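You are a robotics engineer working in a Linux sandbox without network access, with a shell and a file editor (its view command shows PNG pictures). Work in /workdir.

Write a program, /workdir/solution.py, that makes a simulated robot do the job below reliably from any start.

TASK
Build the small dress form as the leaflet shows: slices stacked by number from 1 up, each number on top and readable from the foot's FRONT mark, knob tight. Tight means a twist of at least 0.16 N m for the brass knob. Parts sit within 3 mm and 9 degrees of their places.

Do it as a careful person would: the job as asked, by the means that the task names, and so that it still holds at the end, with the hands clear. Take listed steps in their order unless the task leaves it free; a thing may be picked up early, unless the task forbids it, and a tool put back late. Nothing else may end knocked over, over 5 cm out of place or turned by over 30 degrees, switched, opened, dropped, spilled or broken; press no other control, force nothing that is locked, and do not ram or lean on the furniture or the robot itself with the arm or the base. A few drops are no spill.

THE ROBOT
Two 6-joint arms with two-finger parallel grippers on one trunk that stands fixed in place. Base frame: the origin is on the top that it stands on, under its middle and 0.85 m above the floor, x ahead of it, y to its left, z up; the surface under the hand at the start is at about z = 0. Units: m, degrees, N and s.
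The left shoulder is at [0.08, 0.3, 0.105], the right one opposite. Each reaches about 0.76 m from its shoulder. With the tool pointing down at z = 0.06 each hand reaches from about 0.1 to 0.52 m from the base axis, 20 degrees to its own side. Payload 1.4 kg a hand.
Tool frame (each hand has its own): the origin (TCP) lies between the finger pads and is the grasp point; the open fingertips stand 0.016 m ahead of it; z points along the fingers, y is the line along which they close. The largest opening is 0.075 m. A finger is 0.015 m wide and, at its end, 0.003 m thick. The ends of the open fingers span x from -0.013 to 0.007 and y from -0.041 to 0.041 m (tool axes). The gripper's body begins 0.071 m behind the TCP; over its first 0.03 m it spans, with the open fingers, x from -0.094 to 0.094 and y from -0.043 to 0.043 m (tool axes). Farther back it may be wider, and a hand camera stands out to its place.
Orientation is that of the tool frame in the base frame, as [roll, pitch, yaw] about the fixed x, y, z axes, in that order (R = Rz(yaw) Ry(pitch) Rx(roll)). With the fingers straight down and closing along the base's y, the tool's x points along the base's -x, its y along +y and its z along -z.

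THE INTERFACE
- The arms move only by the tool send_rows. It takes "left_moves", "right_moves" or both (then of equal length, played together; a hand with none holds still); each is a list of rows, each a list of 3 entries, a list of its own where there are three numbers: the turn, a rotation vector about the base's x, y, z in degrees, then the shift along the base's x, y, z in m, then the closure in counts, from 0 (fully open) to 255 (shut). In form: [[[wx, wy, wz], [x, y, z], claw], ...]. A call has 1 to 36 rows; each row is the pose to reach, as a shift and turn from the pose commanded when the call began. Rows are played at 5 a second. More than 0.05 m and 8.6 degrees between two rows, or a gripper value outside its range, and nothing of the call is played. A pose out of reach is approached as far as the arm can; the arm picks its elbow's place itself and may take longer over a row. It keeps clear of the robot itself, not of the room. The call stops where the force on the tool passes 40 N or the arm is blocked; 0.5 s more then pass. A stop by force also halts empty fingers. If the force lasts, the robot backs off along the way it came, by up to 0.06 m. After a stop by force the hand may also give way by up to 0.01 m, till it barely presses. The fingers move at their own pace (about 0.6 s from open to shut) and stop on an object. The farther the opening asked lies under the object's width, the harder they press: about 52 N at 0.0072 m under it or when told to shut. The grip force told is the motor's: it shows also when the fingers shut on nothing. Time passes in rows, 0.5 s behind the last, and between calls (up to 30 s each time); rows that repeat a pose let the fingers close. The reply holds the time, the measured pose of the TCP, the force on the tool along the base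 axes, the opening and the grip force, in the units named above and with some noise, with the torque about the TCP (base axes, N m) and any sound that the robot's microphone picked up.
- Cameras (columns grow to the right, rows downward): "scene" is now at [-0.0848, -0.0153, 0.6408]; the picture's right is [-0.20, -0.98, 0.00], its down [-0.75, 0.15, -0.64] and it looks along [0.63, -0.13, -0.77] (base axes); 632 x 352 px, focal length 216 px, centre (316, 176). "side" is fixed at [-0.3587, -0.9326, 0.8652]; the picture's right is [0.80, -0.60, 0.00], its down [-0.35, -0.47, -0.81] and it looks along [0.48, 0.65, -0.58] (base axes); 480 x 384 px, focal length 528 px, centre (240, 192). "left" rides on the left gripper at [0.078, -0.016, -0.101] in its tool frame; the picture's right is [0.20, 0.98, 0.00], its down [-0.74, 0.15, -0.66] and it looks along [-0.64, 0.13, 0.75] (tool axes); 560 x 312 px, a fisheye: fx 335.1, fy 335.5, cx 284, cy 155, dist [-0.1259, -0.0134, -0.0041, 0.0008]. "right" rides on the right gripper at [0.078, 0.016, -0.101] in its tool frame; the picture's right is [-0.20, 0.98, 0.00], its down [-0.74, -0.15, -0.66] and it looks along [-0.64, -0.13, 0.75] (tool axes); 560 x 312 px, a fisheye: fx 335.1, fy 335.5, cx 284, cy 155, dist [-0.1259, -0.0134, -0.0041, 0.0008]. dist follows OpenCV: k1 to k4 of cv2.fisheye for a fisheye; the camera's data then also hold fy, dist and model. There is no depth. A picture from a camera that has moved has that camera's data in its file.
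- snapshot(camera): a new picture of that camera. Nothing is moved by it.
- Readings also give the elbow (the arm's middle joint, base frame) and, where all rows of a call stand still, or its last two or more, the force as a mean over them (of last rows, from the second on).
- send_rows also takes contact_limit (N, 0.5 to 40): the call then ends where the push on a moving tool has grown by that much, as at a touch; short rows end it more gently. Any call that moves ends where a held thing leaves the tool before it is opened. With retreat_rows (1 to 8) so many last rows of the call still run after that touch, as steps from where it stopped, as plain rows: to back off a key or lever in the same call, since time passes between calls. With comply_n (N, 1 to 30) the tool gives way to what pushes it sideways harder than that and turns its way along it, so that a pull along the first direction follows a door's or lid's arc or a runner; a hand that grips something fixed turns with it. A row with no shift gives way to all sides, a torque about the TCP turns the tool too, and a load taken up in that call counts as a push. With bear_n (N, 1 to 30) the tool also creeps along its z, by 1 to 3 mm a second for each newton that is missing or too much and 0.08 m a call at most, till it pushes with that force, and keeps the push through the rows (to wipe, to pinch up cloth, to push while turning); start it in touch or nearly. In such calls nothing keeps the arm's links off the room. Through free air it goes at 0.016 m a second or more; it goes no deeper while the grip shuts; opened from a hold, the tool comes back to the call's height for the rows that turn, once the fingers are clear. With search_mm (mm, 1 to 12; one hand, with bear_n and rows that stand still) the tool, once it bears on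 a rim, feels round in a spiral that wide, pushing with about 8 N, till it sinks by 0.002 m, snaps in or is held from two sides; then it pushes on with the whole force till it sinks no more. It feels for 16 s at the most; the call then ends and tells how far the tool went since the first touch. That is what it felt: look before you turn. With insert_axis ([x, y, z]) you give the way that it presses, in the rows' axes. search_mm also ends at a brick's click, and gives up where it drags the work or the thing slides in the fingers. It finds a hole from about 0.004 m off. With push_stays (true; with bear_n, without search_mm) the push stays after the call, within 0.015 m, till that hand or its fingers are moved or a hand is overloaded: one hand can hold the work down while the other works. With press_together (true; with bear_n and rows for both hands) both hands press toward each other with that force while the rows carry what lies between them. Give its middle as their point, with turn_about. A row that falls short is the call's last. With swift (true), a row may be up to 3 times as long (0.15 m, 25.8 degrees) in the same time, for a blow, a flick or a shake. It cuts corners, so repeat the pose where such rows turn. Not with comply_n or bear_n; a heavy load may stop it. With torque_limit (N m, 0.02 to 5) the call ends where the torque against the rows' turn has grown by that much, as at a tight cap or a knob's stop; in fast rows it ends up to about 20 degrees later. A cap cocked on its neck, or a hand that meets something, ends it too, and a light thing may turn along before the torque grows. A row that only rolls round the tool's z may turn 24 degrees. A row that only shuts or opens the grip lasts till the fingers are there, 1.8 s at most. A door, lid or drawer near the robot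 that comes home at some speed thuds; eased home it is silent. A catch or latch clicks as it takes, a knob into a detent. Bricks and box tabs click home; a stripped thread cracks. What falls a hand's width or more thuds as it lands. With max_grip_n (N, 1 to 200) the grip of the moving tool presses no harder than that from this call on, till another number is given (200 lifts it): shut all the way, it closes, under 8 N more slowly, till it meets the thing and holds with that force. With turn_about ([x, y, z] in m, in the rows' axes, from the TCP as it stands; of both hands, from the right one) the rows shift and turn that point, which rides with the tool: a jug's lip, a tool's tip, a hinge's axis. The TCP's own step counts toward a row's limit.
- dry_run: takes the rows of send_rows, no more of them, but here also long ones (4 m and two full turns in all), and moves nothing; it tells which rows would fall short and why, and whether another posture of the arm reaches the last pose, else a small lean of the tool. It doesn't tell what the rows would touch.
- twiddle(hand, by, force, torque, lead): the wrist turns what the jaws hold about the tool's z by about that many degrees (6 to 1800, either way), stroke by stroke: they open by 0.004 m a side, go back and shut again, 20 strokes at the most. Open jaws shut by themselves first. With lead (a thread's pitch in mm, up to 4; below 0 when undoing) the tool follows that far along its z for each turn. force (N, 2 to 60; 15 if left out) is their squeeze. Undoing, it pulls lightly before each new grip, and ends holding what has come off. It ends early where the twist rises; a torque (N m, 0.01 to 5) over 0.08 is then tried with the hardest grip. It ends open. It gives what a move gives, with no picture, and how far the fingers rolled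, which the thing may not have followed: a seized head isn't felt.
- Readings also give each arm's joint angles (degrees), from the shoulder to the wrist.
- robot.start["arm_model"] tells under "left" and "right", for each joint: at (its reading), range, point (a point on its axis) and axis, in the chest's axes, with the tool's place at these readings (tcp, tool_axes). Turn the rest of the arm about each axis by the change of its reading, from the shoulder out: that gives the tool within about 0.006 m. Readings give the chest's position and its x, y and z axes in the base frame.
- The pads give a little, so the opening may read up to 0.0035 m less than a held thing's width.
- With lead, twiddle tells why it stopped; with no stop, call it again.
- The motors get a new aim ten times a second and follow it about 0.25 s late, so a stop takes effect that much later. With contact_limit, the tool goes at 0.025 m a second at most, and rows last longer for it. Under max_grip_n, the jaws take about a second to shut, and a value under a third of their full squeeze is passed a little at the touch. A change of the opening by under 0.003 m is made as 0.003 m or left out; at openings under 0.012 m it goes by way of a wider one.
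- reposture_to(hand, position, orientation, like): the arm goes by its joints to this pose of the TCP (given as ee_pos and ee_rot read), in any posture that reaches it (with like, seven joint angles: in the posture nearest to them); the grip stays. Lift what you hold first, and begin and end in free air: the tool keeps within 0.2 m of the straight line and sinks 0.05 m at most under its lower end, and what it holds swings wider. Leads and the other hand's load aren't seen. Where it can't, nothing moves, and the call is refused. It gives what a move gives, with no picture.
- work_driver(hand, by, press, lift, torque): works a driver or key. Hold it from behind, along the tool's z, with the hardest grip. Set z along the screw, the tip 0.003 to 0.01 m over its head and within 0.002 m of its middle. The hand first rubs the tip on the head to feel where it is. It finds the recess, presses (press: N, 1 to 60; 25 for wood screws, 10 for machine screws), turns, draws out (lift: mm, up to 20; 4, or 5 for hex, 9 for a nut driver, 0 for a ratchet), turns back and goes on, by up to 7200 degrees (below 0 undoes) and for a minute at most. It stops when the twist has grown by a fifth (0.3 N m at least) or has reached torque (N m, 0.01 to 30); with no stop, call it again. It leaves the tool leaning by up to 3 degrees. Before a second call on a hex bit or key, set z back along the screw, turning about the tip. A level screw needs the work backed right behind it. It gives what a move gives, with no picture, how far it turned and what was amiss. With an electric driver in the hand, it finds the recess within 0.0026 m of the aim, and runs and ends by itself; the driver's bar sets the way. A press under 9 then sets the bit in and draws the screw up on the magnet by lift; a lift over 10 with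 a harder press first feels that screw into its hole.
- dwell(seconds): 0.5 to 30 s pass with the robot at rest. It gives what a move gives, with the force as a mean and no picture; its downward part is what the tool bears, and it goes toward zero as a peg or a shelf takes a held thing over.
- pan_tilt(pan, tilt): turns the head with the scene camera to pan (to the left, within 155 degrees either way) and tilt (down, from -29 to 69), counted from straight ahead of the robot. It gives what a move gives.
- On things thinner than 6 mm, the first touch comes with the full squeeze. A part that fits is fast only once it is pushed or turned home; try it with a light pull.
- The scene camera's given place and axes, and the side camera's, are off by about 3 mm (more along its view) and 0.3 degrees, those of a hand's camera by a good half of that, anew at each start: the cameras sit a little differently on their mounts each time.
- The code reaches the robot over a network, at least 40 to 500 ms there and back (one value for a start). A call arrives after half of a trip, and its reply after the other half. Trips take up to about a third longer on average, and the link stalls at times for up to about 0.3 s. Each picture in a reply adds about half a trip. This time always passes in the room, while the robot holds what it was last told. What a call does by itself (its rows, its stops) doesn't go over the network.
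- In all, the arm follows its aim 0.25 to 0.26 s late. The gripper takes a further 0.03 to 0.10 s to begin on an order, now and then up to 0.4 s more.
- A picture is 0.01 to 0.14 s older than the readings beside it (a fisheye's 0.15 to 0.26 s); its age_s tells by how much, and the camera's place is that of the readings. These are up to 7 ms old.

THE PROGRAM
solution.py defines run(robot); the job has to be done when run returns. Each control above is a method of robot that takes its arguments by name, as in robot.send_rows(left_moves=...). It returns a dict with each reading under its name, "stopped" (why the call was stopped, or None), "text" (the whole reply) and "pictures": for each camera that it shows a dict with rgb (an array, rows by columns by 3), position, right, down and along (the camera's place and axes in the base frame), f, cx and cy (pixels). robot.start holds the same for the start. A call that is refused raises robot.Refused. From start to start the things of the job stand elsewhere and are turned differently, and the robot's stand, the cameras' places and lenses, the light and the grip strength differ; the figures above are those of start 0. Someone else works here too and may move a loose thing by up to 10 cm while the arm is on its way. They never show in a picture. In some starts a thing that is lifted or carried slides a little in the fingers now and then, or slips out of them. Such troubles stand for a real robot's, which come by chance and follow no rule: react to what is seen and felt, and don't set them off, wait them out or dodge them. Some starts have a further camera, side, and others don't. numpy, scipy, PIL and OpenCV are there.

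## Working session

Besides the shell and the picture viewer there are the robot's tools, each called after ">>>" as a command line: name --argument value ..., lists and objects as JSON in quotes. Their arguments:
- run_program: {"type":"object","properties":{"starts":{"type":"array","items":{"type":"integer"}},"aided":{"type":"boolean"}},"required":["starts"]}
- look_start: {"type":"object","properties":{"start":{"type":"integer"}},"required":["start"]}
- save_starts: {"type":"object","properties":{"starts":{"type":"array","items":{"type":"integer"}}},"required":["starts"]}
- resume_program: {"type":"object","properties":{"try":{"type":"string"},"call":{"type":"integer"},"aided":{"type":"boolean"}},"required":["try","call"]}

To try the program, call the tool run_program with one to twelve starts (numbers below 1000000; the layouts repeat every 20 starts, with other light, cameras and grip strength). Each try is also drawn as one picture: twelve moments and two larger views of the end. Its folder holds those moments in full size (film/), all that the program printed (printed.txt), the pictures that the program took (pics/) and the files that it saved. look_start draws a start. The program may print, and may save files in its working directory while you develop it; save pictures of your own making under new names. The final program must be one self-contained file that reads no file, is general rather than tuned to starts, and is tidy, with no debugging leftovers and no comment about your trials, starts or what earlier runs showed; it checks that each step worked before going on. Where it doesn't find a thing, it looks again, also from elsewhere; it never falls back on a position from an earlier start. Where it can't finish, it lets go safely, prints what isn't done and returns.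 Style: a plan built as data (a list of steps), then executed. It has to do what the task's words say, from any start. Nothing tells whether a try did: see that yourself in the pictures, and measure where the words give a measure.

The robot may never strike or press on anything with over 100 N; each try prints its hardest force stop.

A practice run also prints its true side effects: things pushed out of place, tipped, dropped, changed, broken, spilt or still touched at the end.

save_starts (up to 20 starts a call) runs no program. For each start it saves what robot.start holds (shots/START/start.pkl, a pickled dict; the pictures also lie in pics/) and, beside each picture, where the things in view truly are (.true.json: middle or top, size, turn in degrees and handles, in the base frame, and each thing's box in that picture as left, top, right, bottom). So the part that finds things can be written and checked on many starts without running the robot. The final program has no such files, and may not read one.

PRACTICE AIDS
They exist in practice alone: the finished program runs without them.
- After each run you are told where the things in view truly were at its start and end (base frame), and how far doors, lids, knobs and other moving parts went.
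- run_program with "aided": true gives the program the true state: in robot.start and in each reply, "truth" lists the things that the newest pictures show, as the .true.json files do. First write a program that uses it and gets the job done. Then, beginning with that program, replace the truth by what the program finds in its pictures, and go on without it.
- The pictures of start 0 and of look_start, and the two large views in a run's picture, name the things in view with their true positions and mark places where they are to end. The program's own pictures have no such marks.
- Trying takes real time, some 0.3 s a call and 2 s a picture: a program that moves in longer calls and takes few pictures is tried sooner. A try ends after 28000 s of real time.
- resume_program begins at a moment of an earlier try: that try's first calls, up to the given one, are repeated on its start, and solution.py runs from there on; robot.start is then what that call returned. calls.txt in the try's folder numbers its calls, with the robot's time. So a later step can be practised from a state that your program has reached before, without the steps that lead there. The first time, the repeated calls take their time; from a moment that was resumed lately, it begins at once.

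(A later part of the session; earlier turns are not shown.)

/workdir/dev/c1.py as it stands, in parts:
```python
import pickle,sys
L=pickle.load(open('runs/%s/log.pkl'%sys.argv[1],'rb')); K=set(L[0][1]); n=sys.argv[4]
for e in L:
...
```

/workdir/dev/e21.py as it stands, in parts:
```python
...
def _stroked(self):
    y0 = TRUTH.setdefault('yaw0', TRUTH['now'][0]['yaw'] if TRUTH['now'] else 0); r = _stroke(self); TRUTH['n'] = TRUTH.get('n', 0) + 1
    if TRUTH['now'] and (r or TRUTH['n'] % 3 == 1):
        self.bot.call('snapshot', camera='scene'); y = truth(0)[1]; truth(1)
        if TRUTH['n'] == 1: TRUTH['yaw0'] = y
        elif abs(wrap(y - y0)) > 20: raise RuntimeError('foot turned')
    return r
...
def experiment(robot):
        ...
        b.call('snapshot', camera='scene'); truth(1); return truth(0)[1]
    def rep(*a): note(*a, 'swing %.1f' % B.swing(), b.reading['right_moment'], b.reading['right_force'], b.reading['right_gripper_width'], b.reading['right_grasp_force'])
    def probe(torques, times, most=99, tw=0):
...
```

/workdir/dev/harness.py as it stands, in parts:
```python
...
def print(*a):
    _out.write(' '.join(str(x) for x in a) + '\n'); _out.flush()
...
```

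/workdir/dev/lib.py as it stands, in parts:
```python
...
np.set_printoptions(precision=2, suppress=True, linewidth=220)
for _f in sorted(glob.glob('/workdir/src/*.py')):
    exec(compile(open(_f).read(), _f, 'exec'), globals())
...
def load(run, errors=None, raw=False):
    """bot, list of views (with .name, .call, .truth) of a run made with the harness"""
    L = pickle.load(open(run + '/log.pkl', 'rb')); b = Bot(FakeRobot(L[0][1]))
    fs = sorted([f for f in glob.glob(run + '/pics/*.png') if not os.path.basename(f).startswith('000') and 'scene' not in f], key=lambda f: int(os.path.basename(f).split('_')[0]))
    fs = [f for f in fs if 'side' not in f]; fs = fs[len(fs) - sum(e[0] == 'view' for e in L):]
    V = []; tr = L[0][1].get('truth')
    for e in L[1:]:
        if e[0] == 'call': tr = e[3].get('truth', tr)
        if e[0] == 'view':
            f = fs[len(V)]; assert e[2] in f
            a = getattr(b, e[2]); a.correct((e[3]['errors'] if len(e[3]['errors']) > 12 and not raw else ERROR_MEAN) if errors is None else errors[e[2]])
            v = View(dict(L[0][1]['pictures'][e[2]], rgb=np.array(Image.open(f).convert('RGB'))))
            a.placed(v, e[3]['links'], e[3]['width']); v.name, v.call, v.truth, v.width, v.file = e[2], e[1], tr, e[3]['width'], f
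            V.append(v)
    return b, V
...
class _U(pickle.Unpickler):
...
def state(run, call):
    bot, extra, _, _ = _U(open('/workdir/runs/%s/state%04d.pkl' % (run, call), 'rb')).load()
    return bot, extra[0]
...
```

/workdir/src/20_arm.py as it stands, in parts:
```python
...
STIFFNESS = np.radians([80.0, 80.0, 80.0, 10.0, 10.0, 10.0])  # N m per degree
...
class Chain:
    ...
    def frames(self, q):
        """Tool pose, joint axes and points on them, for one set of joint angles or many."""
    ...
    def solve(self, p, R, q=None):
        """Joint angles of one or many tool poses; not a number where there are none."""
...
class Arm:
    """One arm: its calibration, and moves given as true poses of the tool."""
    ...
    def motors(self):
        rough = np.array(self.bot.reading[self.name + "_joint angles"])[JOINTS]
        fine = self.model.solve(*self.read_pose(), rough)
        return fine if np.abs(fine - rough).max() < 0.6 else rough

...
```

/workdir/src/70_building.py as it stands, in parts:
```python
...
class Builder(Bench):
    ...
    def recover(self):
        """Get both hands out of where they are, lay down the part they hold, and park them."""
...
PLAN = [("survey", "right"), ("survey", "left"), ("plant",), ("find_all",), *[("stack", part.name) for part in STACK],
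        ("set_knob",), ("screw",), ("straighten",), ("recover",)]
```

```bash
cd /workdir; for s in 120 122 127 134 138; do echo "== $s strokes $(grep -c 'stroke to' runs/025_start$s/out.txt)"; sed -n '/screw/,$p' runs/025_start$s/out.txt | grep -v "truth\|trim\|!! \|checkpoint" | awk '/stroke to/{last=$0; next} {if(last)print last; last=""; print}' | sed 's/array//g' | cut -c1-160 | head -36; done
```

```text
== 120 strokes 27
STEP 22 ('screw',) 3322.8
#1110 steady [-0.69  2.71  5.94  8.94  6.82  3.65  0.3 ]
#1114    pressed [-5.29  4.65 -2.58] [-0.5, 0.4, 7.1]
#1273    stroke to -79.9 [-0.03, -0.03, 0.05] [1.3, -3.1, -0.3]
#1278    resists at -12.0 [0.03, -0.01, -0.04]
#1280    wring 1.32 at -11.8 [0.06, -0.08, 0.1]
STEP 23 ('straighten',) 4014.9
#1290 pile hem ['0.61', '0.71'] [([0.93, 1.03, 0.73]), ([ 0.58,  0.15, -0.59])]
#1294 pile cap ['0.75', '0.69'] [([-2.29,  0.55, -1.38]), ([-2.07,  0.28, -1.65])]
#1294 lean [-4.09  0.36  0.  ]
#1310 pile cap ['0.73', '0.75'] [([-3.17, -0.28, -1.64]), ([-2.2 ,  0.16, -1.46])]
#1310 lean [-5.29  0.51  0.  ]
#1328 pile cap ['0.74', '0.79'] [([-2.23, -0.54, -1.27]), ([-1.02,  0.21, -1.43])]
#1328 lean [-4.16  0.7   0.  ]
#1345 pile cap ['0.77', '0.78'] [([-2.81,  0.17, -1.88]), ([-1.65,  0.47, -1.18])]
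#1345 lean [-4.84  0.97  0.  ]
TROUBLE #1358 the form leans
STEP 23 ('straighten',) 4265.9
#1365 pile hem ['0.60', '0.63'] [([ 0.2 , -0.98,  0.36]), ([ 1.1 ,  0.14, -0.69])]
#1369 pile cap ['0.78', '0.74'] [([-1.42,  0.81, -1.46]), ([-0.52,  0.49, -1.56])]
#1369 lean [-1.88  0.41  0.  ]
TROUBLE #1381 the right hand cannot reach
STEP 23 ('straighten',) 4342.5
#1390 pile hem ['0.59', '0.58'] [([ 1.18, -1.88, -0.89]), ([ 1.31,  0.77, -1.52])]
#1394 pile cap ['0.73', '0.71'] [([-0.86,  1.13, -1.17]), ([-0.42,  1.6 , -1.51])]
#1394 lean [-2.33  1.27  0.  ]
#1412 pile cap ['0.74', '0.71'] [([-2.58,  0.84, -1.55]), ([-2.1 ,  1.34, -1.12])]
#1412 lean [-4.47  0.93  0.  ]
TROUBLE #1417 the fingers missed the knob
STEP 23 ('straighten',) 4468.9
#1426 pile hem ['0.62', '0.55'] [([ 0.76, -0.64, -0.74]), ([ 1.76,  2.06, -1.19])]
#1430 pile cap ['0.76', '0.74'] [([-1.8 ,  2.78, -1.97]), ([-0.26,  1.59, -2.37])]
#1430 lean [-2.83  0.05  0.  ]
TROUBLE #1435 the fingers missed the knob
GAVE UP
== 122 strokes 27
STEP 22 ('screw',) 3261.9
#1149 steady [-0.74  2.67  5.91  8.93  6.85  3.67  0.3 ]
#1153    pressed [-3.89  0.99 -1.35] [0.9, 0.6, 8.1]
#1313    stroke to -79.1 [0.03, -0.08, 0.07] [-1.1, -2.7, -0.1]
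#1318    resists at -21.2 [0.01, -0.01, 0.02]
#1320    wring 0.14 at -21.3 [-0.01, 0.0, 0.1]
#1321    wring 0.01 at -21.5 [-0.03, 0.03, 0.12]
#1322    wring 0.25 at -21.7 [-0.02, 0.04, 0.1]
#1323    wring 0.26 at -21.6 [0.0, -0.03, 0.13]
STEP 23 ('straighten',) 3955.0
#1333 pile hem ['0.63', '0.72'] [([0.97, 0.74, 0.31]), ([0.65, 0.91, 0.32])]
#1337 pile cap ['0.71', '0.73'] [([-0.68,  1.63, -1.18]), ([-0.41,  1.14, -0.9 ])]
#1337 lean [-2.01  0.48  0.  ]
#1354 pile cap ['0.75', '0.74'] [([-0.97,  0.82, -0.6 ]), ([ 0.25,  0.8 , -1.03])]
#1354 lean [-2.45  0.41  0.  ]
#1371 pile cap ['0.73', '0.71'] [([ 0.16,  0.65, -0.84]), ([ 0.54,  0.69, -0.62])]
#1371 lean [-1.03 -0.03  0.  ]
STEP 24 ('recover',) 4090.6
DONE 4099.3
== 127 strokes 27
STEP 22 ('screw',) 4156.5
#1658 steady [-0.74  2.64  5.86  8.85  6.79  3.63  0.29]
#1662    pressed [-3.68  4.16 -0.32] [-1.9, 0.6, 8.1]
#1830    stroke to -79.9 [0.11, -0.15, 0.14] [0.8, -3.7, 0.7]
#1835    resists at -4.8 [-0.13, 0.08, 0.0]
#1837    wring 1.32 at -4.8 [0.05, 0.01, 0.05]
STEP 23 ('straighten',) 4873.4
#1847 pile hem ['0.62', '0.76'] [([ 1.01, -2.02,  1.66]), ([ 0.37, -1.47,  2.07])]
#1851 pile cap ['0.77', '0.78'] [([-0.62, -0.75,  0.51]), ([-0.22, -1.67,  0.57])]
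#1851 lean [-1.96  0.35  0.  ]
#1867 pile cap ['0.70', '0.72'] [([-1.11, -1.15,  0.68]), ([-0.6 , -1.86,  0.47])]
#1867 lean [-2.58  0.19  0.  ]
#1883 pile cap ['0.81', '0.71'] [([-1.7 , -2.01,  0.31]), ([ 0.12, -1.3 ,  0.4 ])]
#1883 lean [-3.56  1.82  0.  ]
#1901 pile cap ['0.73', '0.71'] [([-0.26, -1.74,  0.69]), ([ 0.53, -1.68,  0.44])]
#1901 lean [-1.61  0.63  0.  ]
TROUBLE #1915 the form leans
STEP 23 ('straighten',) 5106.0
#1922 pile hem ['0.59', '0.76'] [([ 0.46, -2.77,  2.36]), ([ 0.88, -1.58,  2.01])]
#1926 pile cap ['0.68', '0.74'] [([-0.72, -1.69,  0.83]), ([ 0.72, -1.69,  0.14])]
#1926 lean [-1.4   0.46  0.  ]
STEP 24 ('recover',) 5124.6
DONE 5132.8
== 134 strokes 27
STEP 22 ('screw',) 3462.2
#1167 steady [-0.74  2.69  5.96  9.    6.9   3.7   0.31]
#1171    pressed [-0.18  3.   -0.22] [-2.0, 0.8, 10.2]
#1326    stroke to -79.6 [0.09, 0.07, 0.14] [0.9, -3.4, -2.4]
#1332    resists at -3.0 [-0.14, 0.05, -0.05]
#1334    wring 2.54 at -2.5 [0.1, -0.01, -0.02]
STEP 23 ('straighten',) 4160.3
#1344 pile hem ['0.65', '0.66'] [([ 0.99, -1.56,  1.34]), ([ 1.26, -1.34,  1.62])]
#1348 pile cap ['0.76', '0.62'] [([-0.05,  0.55,  0.81]), ([1.11, 0.3 , 0.35])]
#1348 lean [-1.28  2.26  0.  ]
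#1366 pile cap ['0.78', '0.65'] [([0.04, 0.19, 0.81]), ([ 1.01, -0.08,  0.04])]
#1366 lean [-1.15  1.72  0.  ]
#1380 pile cap ['0.81', '0.64'] [([-0.41, -0.31,  1.03]), ([ 1.11, -0.03,  0.09])]
#1380 lean [-1.79  1.98  0.  ]
#1397 pile cap ['0.76', '0.59'] [([1.21, 0.  , 0.71]), ([ 1.8 , -0.43,  0.19])]
#1397 lean [0.34 1.14 0.  ]
STEP 24 ('recover',) 4344.4
DONE 4353.2
== 138 strokes 27
STEP 22 ('screw',) 2979.7
#1112 steady [-0.74  2.66  5.89  8.89  6.82  3.65  0.3 ]
#1116    pressed [-1.29  3.88 -0.8 ] [-0.3, 0.4, 8.4]
#1268    stroke to -79.8 [0.06, 0.0, 0.14] [1.5, -3.1, -3.3]
#1273    resists at -5.1 [-0.08, 0.03, -0.04]
#1275    wring 2.28 at -4.2 [0.1, 0.0, 0.01]
STEP 23 ('straighten',) 3623.7
#1285 pile hem ['0.60', '0.67'] [([ 1.06, -1.55,  0.84]), ([ 1.42, -0.72,  1.11])]
#1289 pile cap ['0.65', '0.62'] [([-0.14,  0.83,  0.1 ]), ([ 0.58,  0.11, -0.21])]
#1289 lean [-1.34  1.    0.  ]
#1305 pile cap ['0.73', '0.62'] [([-0.67, -0.08,  0.51]), ([ 0.69,  0.21, -0.28])]
#1305 lean [-2.15  1.39  0.  ]
#1319 pile cap ['0.65', '0.64'] [([-0.72, -0.47,  0.33]), ([ 0.55,  0.  , -0.32])]
#1319 lean [-2.23  1.09  0.  ]
#1335 pile cap ['0.68', '0.62'] [([-0.7 , -0.54,  0.21]), ([ 0.71,  0.14, -0.15])]
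#1335 lean [-2.24  1.33  0.  ]
TROUBLE #1349 the form leans
STEP 23 ('straighten',) 3835.9
#1356 pile hem ['0.60', '0.72'] [([ 1.38, -0.64,  1.82]), ([ 1.03, -1.35,  1.24])]
#1360 pile cap ['0.68', '0.59'] [([ 0.16, -0.58,  0.18]), ([ 1.2 , -0.16, -0.16])]
#1360 lean [-1.7  2.1  0. ]
#1377 pile cap ['0.68', '0.60'] [([ 0.09, -0.72,  0.02]), ([ 1.24, -0.21, -0.01])]
#1377 lean [-1.8   2.09  0.  ]
#1395 pile cap ['0.72', '0.61'] [([ 0.2 , -0.72,  0.17]), ([ 1.5 , -0.36, -0.35])]
#1395 lean [-1.65  1.95  0.  ]
#1413 pile cap ['0.65', '0.62'] [([-0.25, -0.71,  0.28]), ([ 1.42,  0.08, -0.18])]
#1413 lean [-2.28  2.64  0.  ]
TROUBLE #1427 the form leans
STEP 23 ('straighten',) 4077.3
#1434 pile hem ['0.67', '0.72'] [([ 1.34, -3.  ,  1.07]), ([ 2.42, -1.83, -0.49])]
#1438 pile cap ['0.71', '0.63'] [([-0.65, -0.05, -0.34]), ([ 0.93, -0.06, -0.13])]
#1438 lean [-2.31  2.    0.  ]
TROUBLE #1444 the fingers missed the knob
STEP 23 ('straighten',) 4129.8
#1453 pile hem ['0.66', '0.51'] [([ 0.98, -1.66,  1.23]), ([1.76, 0.66, 1.05])]
#1457 pile cap ['0.65', '0.65'] [([-0.89,  1.3 ,  0.19]), ([ 0.53,  1.16, -0.43])]
```

```bash
cd /workdir; cp -r src tmp/src_025; sed -i "s#glob.glob('/workdir/src/\*.py')#glob.glob('/workdir/%s/*.py' % os.environ.get('SRC', 'src'))#" dev/lib.py; ls runs/025_start122/pics | sed -n '1,8p;$p'; cat runs/025_start122/pics/$(ls runs/025_start122/pics | sed -n '9p' | sed 's/png/json/') | head -c 600; ls runs/025_start122 | tail -6
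cat > dev/replay.py <<'E'
# replays logged replies through the sources (SRC=tmp/src_NNN)
import lib
from lib import *
from lib import _U
class End(Exception): pass
class Replay:
    def __init__(s, run, count, last):
        L = pickle.load(open('runs/%s/log.pkl' % run, 'rb')); s.start = L[0][1]; s.calls = {e[1]: e for e in L if e[0] == 'call'}; s.n, s.last = count, last
        fs = sorted([f for f in glob.glob('runs/%s/pics/*.png' % run) if not os.path.basename(f).startswith('000')], key=lambda f: int(os.path.basename(f).split('_')[0]))
        snaps = [n for n in sorted(s.calls) if s.calls[n][2] == 'snapshot']; s.files = dict(zip(snaps, fs[len(fs) - len(snaps):])); s.args = {}; s.truth = None
    def __getattr__(s, control):
        def f(**kw):
            s.n += 1
            while s.n in s.calls and s.calls[s.n][2] == 'snapshot' and 'scene' in s.files[s.n] and kw.get('camera') != 'scene': s.n += 1
            if s.n > s.last: raise End()
            e = s.calls[s.n]; assert e[2] == control, (s.n, e[2], control); r = dict(e[3]); s.args[s.n] = kw; s.truth = r.get('truth', s.truth)
            if control == 'snapshot': r['pictures'] = {kw['camera']: dict(s.start['pictures'][kw['camera']], rgb=np.array(Image.open(s.files[s.n]).convert('RGB')))}
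            return r
        return f
def replay(run, call, last, step=None, recover=False):
    bot, (B, i), n, _ = _U(open('runs/%s/state%04d.pkl' % (run, call), 'rb')).load()
    bot.robot = Replay(run, n, last); lib.note = lambda *a, **k: None if os.environ.get('Q') else print('#%d' % bot.robot.n, *a)
    def go():
        try:
            if recover: B.recover()
            for st in PLAN[i:]: getattr(B, st[0])(*st[1:])
        except End: pass
        except Trouble as t: print('TROUBLE', t)
    return bot, B, go
def scene(run, call):
    R = Replay(run, 0, 0); n = min((k for k in R.files if 'scene' in R.files[k] and k >= call)); return np.array(Image.open(R.files[n]).convert('RGB'))
E
cat > dev/r2.py <<'E'
from replay import *
b,B,go=replay(sys.argv[1],int(sys.argv[2]),int(sys.argv[4]))
_send=Arm.send
def send(s,c,**k):
    r=_send(s,c,**k)
    if b.robot.n>=int(sys.argv[3]) and s.name=='right':
        m=s.motors(); p,_,ax,pt=s.true.frames(m); J=np.c_[np.cross(ax,p-pt),ax]; w=np.r_[b.reading['right_force'],b.reading['right_moment']]
        print(b.robot.n,'m',m,'cmd-m',s.command-m,'-J w/K',-J@w/STIFFNESS,'trim',s.trim,'zax',ax[:,2])
    return r
Arm.send=send; go()
E
Q=1 SRC=tmp/src_025 python dev/r2.py 025_start122 1147 1309 1325
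```

```text
000_left.json
000_left.png
000_right.json
000_right.png
000_scene.json
000_scene.png
000_side.json
000_side.png
997_left.png
{"position": [0.3181, -0.0905, 0.2612], "right": [0.957, 0.2433, 0.1581], "down": [0.1878, -0.9346, 0.302], "along": [0.2213, -0.2593, -0.9402], "f": 335.1, "cx": 284.0, "cy": 155.0, "fy": 335.5, "dist": [-0.1259, -0.0134, -0.0041, 0.0008], "model": "fisheye", "age_s": 0.211}state1061.pkl
state1120.pkl
state1147.pkl
state1328.pkl
state1371.pkl
state1374.pkl
1309 m [ 63.81   0.49  76.08  68.19 127.63  40.32] cmd-m [-0.18 -0.19  1.05 -0.12 -0.98 -0.72] -J w/K [-0.48  0.57  0.98  4.73  0.33 -0.68] trim [-0.02 -0.38  0.68 -0.19 -0.3  -0.2 ] zax [ 1.   -0.02 -0.02 -0.02 -0.6  -0.62]
1310 m [ 63.71   0.57  76.19  68.22 127.38  40.13] cmd-m [-0.08 -0.27  0.94 -0.15 -0.73 -0.52] -J w/K [-0.3   0.29  0.67  3.63  0.06 -0.61] trim [-0.02 -0.38  0.68 -0.19 -0.3  -0.2 ] zax [ 1.   -0.02 -0.02 -0.02 -0.59 -0.63]
1311 m [ 35.86  -0.27  77.28  66.4   49.44 -40.36] cmd-m [ 0.01 -0.44  0.15  0.13 -0.35 -0.36] -J w/K [ 0.02 -0.32 -0.42 -1.62 -0.86 -0.13] trim [-0.02 -0.38  0.68 -0.19 -0.3  -0.2 ] zax [ 1.   -0.01 -0.01 -0.01 -0.62 -0.61]
1312 m [ 35.85  -0.19  77.16  66.53  49.36 -40.42] cmd-m [ 0.02 -0.53  0.28 -0.   -0.27 -0.3 ] -J w/K [0.01 0.22 0.16 0.28 0.06 0.22] trim [-0.02 -0.38  0.68 -0.19 -0.3  -0.2 ] zax [ 1.   -0.01 -0.01 -0.01 -0.62 -0.61]
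1313 m [ 64.13   0.04  76.31  67.6  127.96  39.78] cmd-m [ 0.47  0.63 -0.91  1.21  1.24  1.34] -J w/K [ 0.17  0.41 -0.14 -2.98 -0.97  0.8 ] trim [-0.02 -0.38  0.68 -0.19 -0.3  -0.2 ] zax [ 1.   -0.02 -0.02 -0.02 -0.61 -0.61]
1314 m [ 63.71  -0.24  76.66  67.31 127.75  39.51] cmd-m [-0.1  -1.03  0.82 -0.72 -0.9  -0.6 ] -J w/K [-0.48  0.29  0.76  4.3   0.56 -0.82] trim [-0.02 -0.38  0.68 -0.19 -0.3  -0.2 ] zax [ 1.   -0.02 -0.02 -0.02 -0.61 -0.61]
1315 m [ 63.72  -0.22  76.63  67.32 127.76  39.52] cmd-m [-0.11 -1.05  0.84 -0.73 -0.91 -0.61] -J w/K [-0.29 -0.08 -0.02  0.32  0.92 -0.32] trim [-0.02 -0.38  0.68 -0.19 -0.3  -0.2 ] zax [ 1.   -0.02 -0.02 -0.02 -0.61 -0.61]
1316 m [ 35.79  -0.5   77.49  66.36  49.2  -40.66] cmd-m [ 0.08 -0.21 -0.05  0.17 -0.11 -0.06] -J w/K [-0.42 -0.19 -0.47 -2.68  0.85 -0.33] trim [-0.02 -0.38  0.68 -0.19 -0.3  -0.2 ] zax [ 1.   -0.01 -0.01 -0.01 -0.62 -0.6 ]
1317 m [ 35.82  -0.53  77.49  66.36  49.22 -40.64] cmd-m [ 0.05 -0.18 -0.06  0.16 -0.13 -0.08] -J w/K [-0.24  0.27 -0.07 -1.45  0.66  0.27] trim [-0.02 -0.38  0.68 -0.19 -0.3  -0.2 ] zax [ 1.   -0.01 -0.01 -0.01 -0.62 -0.6 ]
1318 m [ 42.58  -9.53  88.11  52.81  68.92 -17.11] cmd-m [0. 0. 0. 0. 0. 0.] -J w/K [-0.07 -0.07 -0.07 -0.11  0.23  0.05] trim [-0.02 -0.38  0.68 -0.19 -0.3  -0.2 ] zax [ 1.   -0.01 -0.01 -0.01 -0.77 -0.6 ]
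1320 m [ 42.41  -9.86  88.55  52.47  68.94 -16.89] cmd-m [-0.12 -0.21 -0.02  0.18  1.33  0.91] -J w/K [-0.04  0.11  0.52  3.36  0.42  0.54] trim [-0.02 -0.38  0.68 -0.19 -0.3  -0.2 ] zax [ 1.   -0.01 -0.01 -0.01 -0.77 -0.6 ]
1321 m [ 42.42 -10.16  88.97  52.1   69.04 -16.67] cmd-m [-0.25 -0.22 -0.01  0.21  1.15  0.84] -J w/K [ 0.04 -0.13 -0.1  -0.26 -0.01  0.47] trim [-0.02 -0.38  0.68 -0.19 -0.3  -0.2 ] zax [ 1.   -0.01 -0.01 -0.01 -0.77 -0.6 ]
1322 m [ 42.36 -10.32  89.24  51.78  68.99 -16.52] cmd-m [-0.14 -0.37  0.15  0.16  1.3   0.89] -J w/K [ 0.1   0.04  0.48  3.23 -0.07  0.52] trim [-0.02 -0.38  0.68 -0.19 -0.3  -0.2 ] zax [ 1.   -0.01 -0.01 -0.01 -0.78 -0.59]
1323 m [ 42.31 -10.44  89.5   51.49  68.78 -16.43] cmd-m [-0.2  -0.39  0.15  0.13  1.47  0.95] -J w/K [ 0.1   0.19  0.34  1.72 -0.07  0.79] trim [-0.02 -0.38  0.68 -0.19 -0.3  -0.2 ] zax [ 1.   -0.01 -0.01 -0.01 -0.78 -0.59]
1325 m [ 42.31 -10.52  89.65  51.32  68.38 -16.52] cmd-m [-0.06 -0.97  0.99 -0.82 -0.71  0.18] -J w/K [ 0.12  0.07  0.55  3.33 -0.73  0.51] trim [-0.02 -0.38  0.68 -0.19 -0.3  -0.2 ] zax [ 1.   -0.01 -0.01 -0.01 -0.78 -0.59]
```

```bash
cd /workdir; for s in 120 122 127 134 138; do echo "== $s"; grep 'stroke to' runs/025_start$s/out.txt | sed 's/[][,]//g' | awk '{a=a" "$4; b=b" "$7} END{print a; print b}'; grep "!! stop" runs/025_start$s/out.txt | grep torque | cut -c1-60; grep -c "heard" runs/025_start$s/out.txt; done; cat > dev/r3.py <<'E'
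from replay import *
X=[];Y=[]
for run,c,last in (('025_start122',1147,1325),('025_start134',1165,1335)):
    b,B,go=replay(run,c,last); _send=Arm.send
    def send(s,c,**k):
        r=_send(s,c,**k)
        if s.name=='right' and r:
            m=s.motors(); p,_,ax,pt=s.model.frames(m); J=np.c_[np.cross(ax,p-pt),ax]; w=np.r_[b.reading['right_force'],b.reading['right_moment']]
            X.append(np.linalg.solve(J,np.diag(s.command-m))); Y.append(w)
        return r
    Arm.send=send; go(); Arm.send=_send
X=np.array(X);Y=np.array(Y); W=np.array([1/.6]*3+[1/.03]*3)
A=np.concatenate([X,np.tile(np.eye(6),(len(X),1,1))],2)*W[:,None]; k=np.linalg.lstsq(A.reshape(-1,12),(Y*W).ravel(),rcond=None)[0]
np.set_printoptions(precision=3); print(len(X),k,((A@k)/W-Y).std(0),Y.std(0))
E
ls runs/025_start134/state11*; Q=1 SRC=tmp/src_025 python dev/r3.py
```

```text
== 120
 -79.7 -79.7 -79.3 -79.3 -79.5 -79.6 -79.4 -79.7 -79.5 -79.8 -79.4 -79.8 -79.5 -79.6 -79.7 -79.6 -79.9 -79.7 -79.7 -79.8 -79.9 -79.8 -79.7 -80.0 -79.6 -79.8 -79.9
 0.06 0.07 0.1 0.14 0.11 0.08 0.09 0.08 0.07 0.07 0.11 0.11 0.1 0.1 0.07 0.07 0.04 0.08 0.06 0.09 0.06 0.08 0.05 0.09 0.07 0.09 0.05
   !! stop 1278 stopped in row 5 (right hand): the torque gr
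0
== 122
 -79.5 -79.2 -79.7 -79.4 -79.1 -78.9 -79.5 -79.2 -79.1 -79.3 -79.2 -79.5 -79.4 -79.8 -79.3 -79.5 -79.2 -79.4 -79.8 -79.2 -79.5 -79.2 -79.4 -79.2 -79.4 -79.4 -79.1
 0.07 0.12 0.11 0.09 0.08 0.08 0.09 0.09 0.08 0.11 0.09 0.12 0.09 0.06 0.13 0.06 0.08 0.06 0.08 0.09 0.09 0.06 0.07 0.06 0.08 0.09 0.07
   !! stop 1318 stopped in row 9 (right hand): the torque gr
0
== 127
 -79.3 -79.7 -79.6 -79.6 -79.6 -79.8 -79.8 -79.2 -79.5 -79.7 -80.1 -79.8 -79.9 -79.6 -79.8 -79.5 -79.6 -79.8 -79.9 -79.6 -79.8 -80.0 -80.1 -79.8 -80.1 -79.9 -79.9
 0.07 0.09 0.03 0.09 0.1 0.07 0.08 0.05 0.08 0.12 0.06 0.08 0.07 0.07 0.08 0.09 0.11 0.05 0.05 0.09 0.1 0.07 0.08 0.07 0.07 0.07 0.14
   !! stop 1835 stopped in row 3 (right hand): the torque gr
0
== 134
 -79.2 -79.3 -79.6 -79.8 -79.6 -79.4 -79.5 -79.6 -79.7 -79.6 -79.7 -79.4 -79.5 -79.3 -79.4 -79.7 -79.9 -79.6 -79.9 -79.6 -80.0 -79.7 -79.5 -79.6 -79.7 -79.4 -79.6
 0.08 0.1 0.11 0.11 0.05 0.08 0.1 0.09 0.06 0.1 0.03 0.08 0.08 0.09 0.08 0.12 0.06 0.09 0.1 0.08 0.07 0.08 0.1 0.06 0.08 0.12 0.14
   !! stop 1332 stopped in row 3 (right hand): the torque gr
1
== 138
 -79.7 -79.8 -79.6 -79.6 -79.6 -79.8 -79.8 -79.9 -79.7 -79.7 -79.6 -79.5 -79.4 -80.0 -79.9 -80.2 -80.0 -79.7 -79.8 -80.0 -79.8 -79.9 -79.6 -79.7 -79.9 -80.0 -79.8
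 0.09 0.09 0.06 0.03 0.05 0.07 0.05 0.09 0.08 0.09 0.09 0.1 0.09 0.05 0.08 0.1 0.08 0.07 0.11 0.12 0.14 0.1 0.12 0.09 0.07 0.05 0.14
   !! stop 1273 stopped in row 4 (right hand): the torque gr
0
runs/025_start134/state1138.pkl
runs/025_start134/state1165.pkl
314 [ 0.03  -0.01  -0.035  0.004 -0.029 -0.029 -0.06  -0.29  -0.065  0.015 -0.022  0.013] [0.783 1.465 1.453 0.038 0.043 0.029] [0.802 1.554 1.519 0.039 0.046 0.048]
```

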